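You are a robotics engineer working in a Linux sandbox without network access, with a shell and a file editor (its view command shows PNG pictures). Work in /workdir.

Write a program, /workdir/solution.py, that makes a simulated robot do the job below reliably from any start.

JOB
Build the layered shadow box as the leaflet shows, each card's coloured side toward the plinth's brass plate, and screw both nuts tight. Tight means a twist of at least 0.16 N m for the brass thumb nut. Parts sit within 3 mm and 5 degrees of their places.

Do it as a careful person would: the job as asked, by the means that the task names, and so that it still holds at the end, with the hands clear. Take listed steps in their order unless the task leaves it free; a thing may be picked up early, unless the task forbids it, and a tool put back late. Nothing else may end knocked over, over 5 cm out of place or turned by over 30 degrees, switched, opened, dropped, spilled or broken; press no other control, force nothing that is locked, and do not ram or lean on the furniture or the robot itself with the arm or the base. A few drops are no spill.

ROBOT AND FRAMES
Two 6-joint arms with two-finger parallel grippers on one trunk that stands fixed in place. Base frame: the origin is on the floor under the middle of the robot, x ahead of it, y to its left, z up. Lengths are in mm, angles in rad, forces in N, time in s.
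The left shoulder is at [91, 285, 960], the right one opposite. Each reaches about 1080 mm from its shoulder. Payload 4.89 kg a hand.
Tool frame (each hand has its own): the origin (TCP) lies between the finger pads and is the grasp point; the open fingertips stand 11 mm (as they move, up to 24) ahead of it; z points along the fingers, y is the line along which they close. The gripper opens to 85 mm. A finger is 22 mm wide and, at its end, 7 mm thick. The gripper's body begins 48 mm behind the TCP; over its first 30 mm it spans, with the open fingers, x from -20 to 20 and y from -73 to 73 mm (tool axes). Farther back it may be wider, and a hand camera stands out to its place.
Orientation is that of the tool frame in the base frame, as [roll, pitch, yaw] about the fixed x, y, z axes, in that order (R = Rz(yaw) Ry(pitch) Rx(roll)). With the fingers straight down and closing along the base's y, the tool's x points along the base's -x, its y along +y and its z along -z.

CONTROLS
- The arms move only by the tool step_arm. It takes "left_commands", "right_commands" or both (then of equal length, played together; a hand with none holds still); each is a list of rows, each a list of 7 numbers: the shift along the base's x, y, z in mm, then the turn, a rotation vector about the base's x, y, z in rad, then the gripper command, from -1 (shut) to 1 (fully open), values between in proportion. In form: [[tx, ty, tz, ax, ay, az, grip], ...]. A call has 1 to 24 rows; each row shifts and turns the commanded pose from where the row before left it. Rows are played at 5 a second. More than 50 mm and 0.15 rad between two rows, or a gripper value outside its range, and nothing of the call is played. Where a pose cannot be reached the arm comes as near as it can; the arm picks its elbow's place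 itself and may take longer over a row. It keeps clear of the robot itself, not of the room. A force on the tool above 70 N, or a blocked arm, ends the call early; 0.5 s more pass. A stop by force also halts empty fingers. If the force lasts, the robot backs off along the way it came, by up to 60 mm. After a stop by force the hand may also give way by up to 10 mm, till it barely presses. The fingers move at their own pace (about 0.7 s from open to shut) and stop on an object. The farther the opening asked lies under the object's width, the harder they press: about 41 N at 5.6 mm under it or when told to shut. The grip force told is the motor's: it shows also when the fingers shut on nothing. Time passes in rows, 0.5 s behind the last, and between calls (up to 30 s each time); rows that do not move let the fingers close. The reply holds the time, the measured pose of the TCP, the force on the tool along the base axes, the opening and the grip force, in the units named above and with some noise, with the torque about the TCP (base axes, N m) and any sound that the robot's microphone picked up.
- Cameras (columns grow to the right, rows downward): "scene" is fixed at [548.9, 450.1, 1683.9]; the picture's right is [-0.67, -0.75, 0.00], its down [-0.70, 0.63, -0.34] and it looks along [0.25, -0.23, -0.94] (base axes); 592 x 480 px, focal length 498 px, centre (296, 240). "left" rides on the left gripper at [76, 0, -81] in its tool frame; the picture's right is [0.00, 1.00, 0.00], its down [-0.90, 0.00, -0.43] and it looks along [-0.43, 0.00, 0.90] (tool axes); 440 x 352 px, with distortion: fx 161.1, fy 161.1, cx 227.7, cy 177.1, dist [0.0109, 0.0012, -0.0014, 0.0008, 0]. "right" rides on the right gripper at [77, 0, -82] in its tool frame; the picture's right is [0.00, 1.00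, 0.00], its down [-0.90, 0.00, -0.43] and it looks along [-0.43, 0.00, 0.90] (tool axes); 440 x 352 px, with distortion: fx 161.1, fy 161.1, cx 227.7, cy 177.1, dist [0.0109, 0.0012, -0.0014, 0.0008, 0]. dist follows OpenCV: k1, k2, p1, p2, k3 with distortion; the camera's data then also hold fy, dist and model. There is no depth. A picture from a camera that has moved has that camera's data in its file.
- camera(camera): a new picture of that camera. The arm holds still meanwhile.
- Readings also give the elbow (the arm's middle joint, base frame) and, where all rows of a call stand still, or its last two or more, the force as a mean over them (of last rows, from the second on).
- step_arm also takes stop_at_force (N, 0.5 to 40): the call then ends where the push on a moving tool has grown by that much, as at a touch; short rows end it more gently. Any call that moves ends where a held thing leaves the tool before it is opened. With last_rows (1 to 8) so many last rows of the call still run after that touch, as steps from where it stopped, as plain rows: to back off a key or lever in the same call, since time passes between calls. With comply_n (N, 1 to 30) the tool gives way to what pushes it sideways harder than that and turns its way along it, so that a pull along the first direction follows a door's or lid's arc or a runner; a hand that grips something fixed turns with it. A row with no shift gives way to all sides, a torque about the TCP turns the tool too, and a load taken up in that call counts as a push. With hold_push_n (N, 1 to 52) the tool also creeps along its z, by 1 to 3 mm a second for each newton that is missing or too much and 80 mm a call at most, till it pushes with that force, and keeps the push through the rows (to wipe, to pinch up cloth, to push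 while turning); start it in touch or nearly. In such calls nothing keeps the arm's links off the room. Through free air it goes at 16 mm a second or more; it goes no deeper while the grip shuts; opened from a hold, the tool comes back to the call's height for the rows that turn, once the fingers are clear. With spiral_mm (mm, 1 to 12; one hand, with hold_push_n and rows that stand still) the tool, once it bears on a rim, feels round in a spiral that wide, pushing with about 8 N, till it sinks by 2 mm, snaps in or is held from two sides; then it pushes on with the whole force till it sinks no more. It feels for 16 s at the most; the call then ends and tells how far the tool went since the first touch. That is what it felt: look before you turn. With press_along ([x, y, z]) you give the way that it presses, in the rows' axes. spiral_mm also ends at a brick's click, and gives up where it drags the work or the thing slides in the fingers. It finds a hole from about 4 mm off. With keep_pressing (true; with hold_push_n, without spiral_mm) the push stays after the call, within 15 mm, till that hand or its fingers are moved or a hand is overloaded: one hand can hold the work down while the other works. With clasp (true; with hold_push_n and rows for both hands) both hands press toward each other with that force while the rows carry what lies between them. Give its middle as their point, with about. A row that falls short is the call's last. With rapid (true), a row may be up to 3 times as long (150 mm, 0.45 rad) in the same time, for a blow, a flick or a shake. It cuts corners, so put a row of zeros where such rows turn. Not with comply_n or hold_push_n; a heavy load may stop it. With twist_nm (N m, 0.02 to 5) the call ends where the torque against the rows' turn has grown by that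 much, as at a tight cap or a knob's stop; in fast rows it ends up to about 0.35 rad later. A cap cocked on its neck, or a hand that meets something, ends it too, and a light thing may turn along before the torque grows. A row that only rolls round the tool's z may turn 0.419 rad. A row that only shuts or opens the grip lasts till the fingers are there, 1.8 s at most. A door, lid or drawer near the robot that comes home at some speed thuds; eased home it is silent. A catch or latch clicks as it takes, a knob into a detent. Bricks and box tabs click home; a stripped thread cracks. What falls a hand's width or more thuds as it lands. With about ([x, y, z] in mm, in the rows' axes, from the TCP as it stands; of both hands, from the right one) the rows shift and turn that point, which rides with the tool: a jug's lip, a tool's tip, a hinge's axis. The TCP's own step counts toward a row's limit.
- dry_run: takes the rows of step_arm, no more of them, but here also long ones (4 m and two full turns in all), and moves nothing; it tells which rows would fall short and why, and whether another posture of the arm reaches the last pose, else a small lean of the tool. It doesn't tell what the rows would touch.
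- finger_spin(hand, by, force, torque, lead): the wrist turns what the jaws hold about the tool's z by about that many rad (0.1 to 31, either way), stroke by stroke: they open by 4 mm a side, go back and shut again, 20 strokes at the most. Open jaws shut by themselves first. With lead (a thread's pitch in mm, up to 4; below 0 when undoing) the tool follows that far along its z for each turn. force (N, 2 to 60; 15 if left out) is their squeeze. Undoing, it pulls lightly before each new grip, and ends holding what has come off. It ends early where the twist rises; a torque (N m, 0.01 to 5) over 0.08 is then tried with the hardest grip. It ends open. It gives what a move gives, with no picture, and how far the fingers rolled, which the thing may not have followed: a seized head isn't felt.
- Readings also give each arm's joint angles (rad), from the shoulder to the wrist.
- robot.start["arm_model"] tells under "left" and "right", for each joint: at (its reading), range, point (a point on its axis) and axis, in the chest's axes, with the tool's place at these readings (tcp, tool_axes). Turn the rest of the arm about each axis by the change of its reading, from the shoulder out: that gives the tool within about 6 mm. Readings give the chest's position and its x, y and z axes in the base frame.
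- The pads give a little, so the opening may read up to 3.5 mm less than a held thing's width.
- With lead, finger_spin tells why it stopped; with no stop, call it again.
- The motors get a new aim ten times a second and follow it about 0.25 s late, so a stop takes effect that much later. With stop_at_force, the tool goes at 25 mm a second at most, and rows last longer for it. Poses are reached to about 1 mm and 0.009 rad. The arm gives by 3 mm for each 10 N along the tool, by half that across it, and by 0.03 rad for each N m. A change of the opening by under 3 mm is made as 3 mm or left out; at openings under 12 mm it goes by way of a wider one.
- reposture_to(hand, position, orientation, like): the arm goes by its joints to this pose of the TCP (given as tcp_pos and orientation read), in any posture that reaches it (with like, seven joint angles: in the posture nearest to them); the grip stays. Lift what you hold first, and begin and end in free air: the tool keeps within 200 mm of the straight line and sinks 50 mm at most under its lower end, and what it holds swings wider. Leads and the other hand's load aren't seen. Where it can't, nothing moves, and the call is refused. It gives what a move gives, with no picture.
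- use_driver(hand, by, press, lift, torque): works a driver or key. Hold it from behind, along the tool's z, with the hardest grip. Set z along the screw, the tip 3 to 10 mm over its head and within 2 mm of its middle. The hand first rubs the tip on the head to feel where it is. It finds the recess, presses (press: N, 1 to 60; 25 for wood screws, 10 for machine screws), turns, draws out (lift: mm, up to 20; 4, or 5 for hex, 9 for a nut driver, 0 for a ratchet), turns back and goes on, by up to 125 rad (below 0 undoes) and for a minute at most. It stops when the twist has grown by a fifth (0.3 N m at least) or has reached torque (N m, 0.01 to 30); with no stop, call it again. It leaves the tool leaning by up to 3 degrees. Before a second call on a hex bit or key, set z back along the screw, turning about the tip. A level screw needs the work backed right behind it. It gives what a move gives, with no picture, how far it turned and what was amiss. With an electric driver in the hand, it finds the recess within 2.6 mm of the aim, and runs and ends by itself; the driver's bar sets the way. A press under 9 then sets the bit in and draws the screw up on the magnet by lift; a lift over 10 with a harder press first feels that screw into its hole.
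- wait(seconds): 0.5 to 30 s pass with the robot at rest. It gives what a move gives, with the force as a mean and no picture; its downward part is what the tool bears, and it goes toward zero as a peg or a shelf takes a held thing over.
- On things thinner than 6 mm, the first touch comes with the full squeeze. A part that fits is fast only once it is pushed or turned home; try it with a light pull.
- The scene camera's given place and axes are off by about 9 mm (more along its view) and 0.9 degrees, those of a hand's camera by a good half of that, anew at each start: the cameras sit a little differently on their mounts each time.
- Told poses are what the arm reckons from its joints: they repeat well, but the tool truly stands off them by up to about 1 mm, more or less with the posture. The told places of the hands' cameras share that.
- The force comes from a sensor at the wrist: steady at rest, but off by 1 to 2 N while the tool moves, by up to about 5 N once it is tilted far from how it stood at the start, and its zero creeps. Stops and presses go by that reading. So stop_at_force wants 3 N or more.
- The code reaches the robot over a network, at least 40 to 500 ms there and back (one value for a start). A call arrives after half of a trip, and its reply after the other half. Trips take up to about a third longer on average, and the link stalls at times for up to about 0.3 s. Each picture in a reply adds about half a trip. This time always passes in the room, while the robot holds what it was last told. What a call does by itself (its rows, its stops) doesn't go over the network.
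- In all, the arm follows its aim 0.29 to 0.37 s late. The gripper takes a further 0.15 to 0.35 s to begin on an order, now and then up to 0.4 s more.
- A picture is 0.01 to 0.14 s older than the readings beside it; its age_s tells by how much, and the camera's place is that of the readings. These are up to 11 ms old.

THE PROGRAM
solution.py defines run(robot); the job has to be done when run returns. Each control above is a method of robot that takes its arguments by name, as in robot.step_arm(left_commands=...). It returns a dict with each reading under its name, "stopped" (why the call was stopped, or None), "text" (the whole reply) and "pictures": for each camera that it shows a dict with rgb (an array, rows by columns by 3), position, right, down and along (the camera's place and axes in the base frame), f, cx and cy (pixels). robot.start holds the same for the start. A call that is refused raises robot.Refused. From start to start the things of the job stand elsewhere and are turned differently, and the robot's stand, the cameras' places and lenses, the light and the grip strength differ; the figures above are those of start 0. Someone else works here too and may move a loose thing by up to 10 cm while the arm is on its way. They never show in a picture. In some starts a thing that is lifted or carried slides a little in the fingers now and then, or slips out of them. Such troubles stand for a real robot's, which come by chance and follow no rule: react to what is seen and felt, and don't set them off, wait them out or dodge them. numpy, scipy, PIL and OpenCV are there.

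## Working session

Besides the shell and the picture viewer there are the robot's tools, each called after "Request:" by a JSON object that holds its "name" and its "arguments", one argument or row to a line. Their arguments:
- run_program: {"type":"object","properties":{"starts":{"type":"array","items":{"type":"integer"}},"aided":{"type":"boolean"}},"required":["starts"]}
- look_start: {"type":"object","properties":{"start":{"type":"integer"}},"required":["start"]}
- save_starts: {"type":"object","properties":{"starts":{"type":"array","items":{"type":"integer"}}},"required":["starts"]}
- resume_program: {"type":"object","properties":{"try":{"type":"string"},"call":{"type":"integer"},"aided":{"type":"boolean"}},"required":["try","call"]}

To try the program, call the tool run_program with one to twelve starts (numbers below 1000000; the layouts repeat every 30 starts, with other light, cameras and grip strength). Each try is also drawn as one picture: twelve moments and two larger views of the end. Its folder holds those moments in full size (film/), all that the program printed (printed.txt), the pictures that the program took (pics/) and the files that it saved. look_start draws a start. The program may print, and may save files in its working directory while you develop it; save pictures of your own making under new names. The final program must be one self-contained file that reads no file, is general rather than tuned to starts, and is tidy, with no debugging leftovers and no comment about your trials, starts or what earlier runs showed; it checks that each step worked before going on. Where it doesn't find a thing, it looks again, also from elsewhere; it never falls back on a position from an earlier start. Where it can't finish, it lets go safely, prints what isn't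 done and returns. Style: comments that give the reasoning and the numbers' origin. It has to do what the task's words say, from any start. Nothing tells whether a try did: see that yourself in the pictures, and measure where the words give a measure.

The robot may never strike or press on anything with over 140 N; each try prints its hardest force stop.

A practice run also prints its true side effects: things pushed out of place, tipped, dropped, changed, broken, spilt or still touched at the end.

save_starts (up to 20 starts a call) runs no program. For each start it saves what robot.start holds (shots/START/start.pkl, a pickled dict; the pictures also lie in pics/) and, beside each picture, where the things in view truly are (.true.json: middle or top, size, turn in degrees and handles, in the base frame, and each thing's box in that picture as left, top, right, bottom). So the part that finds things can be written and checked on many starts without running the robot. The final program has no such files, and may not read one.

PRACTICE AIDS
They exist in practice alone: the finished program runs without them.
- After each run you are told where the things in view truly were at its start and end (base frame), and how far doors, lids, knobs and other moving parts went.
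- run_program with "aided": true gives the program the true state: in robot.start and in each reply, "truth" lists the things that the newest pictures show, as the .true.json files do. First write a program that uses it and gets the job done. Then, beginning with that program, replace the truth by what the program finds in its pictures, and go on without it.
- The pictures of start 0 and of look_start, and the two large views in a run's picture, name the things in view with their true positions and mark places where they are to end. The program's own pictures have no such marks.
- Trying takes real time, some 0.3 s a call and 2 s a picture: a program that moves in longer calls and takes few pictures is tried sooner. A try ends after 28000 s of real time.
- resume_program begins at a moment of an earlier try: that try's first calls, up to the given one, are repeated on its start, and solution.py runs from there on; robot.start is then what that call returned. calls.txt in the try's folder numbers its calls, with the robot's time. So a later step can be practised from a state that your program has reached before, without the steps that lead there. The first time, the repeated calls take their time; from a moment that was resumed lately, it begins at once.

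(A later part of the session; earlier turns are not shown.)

View /tmp/ends.png

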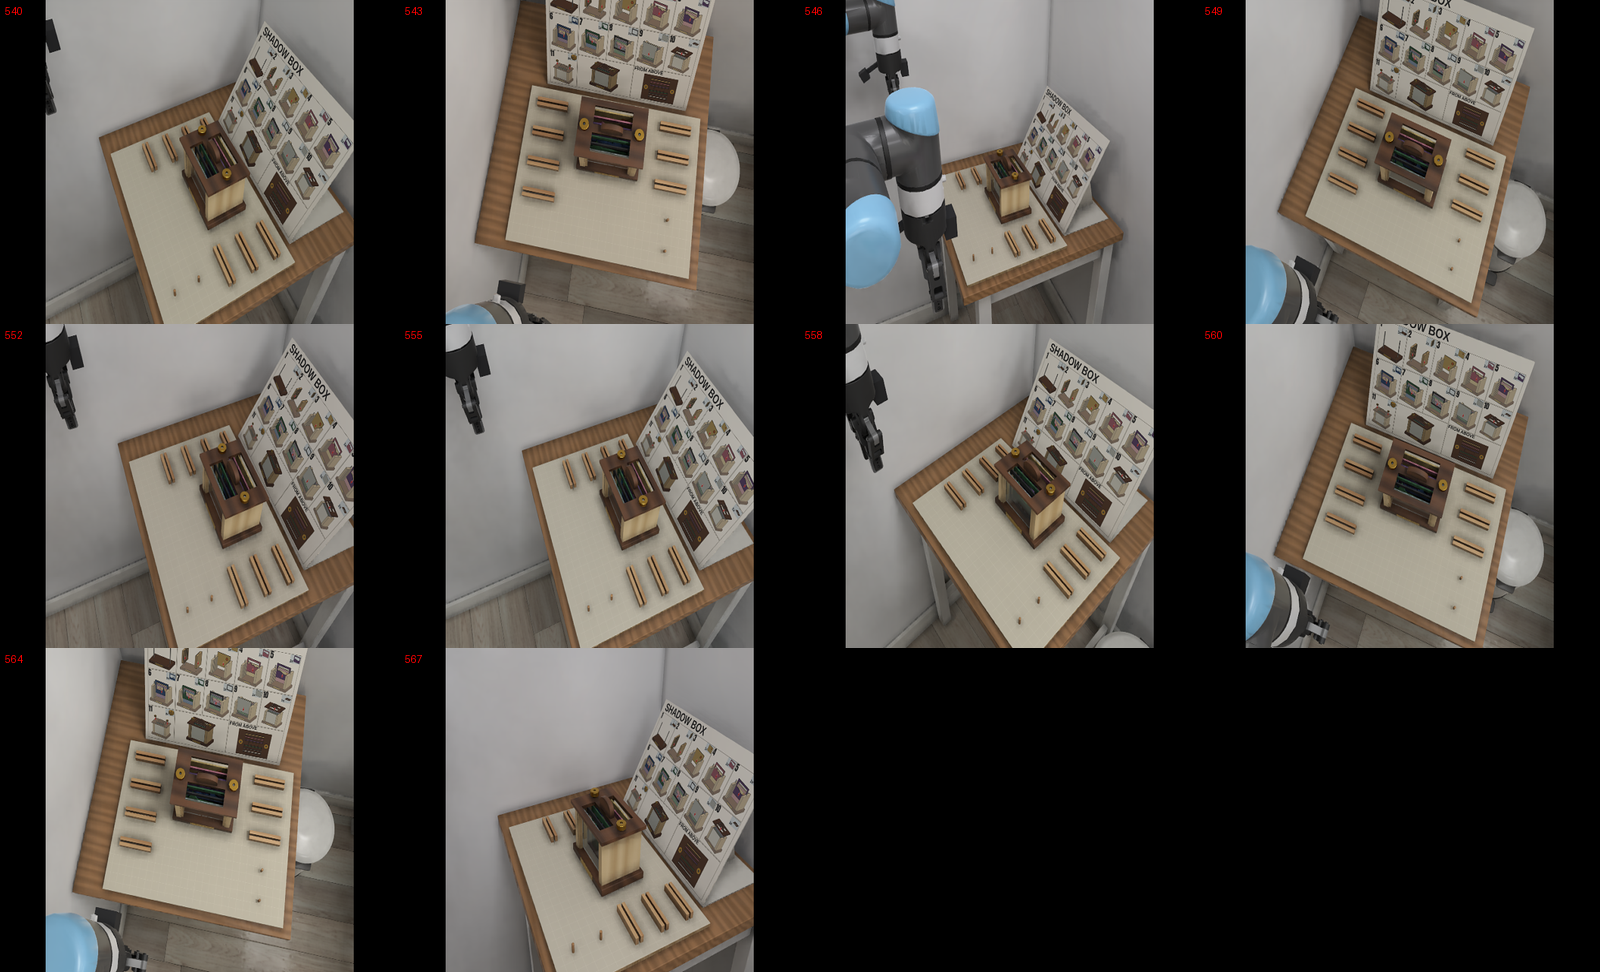

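```bash
cd /workdir && cmp solution.py /tmp/solution_057.py && echo identical && python3 -m py_compile solution.py && echo compiles
```

```text
identical
compiles
```

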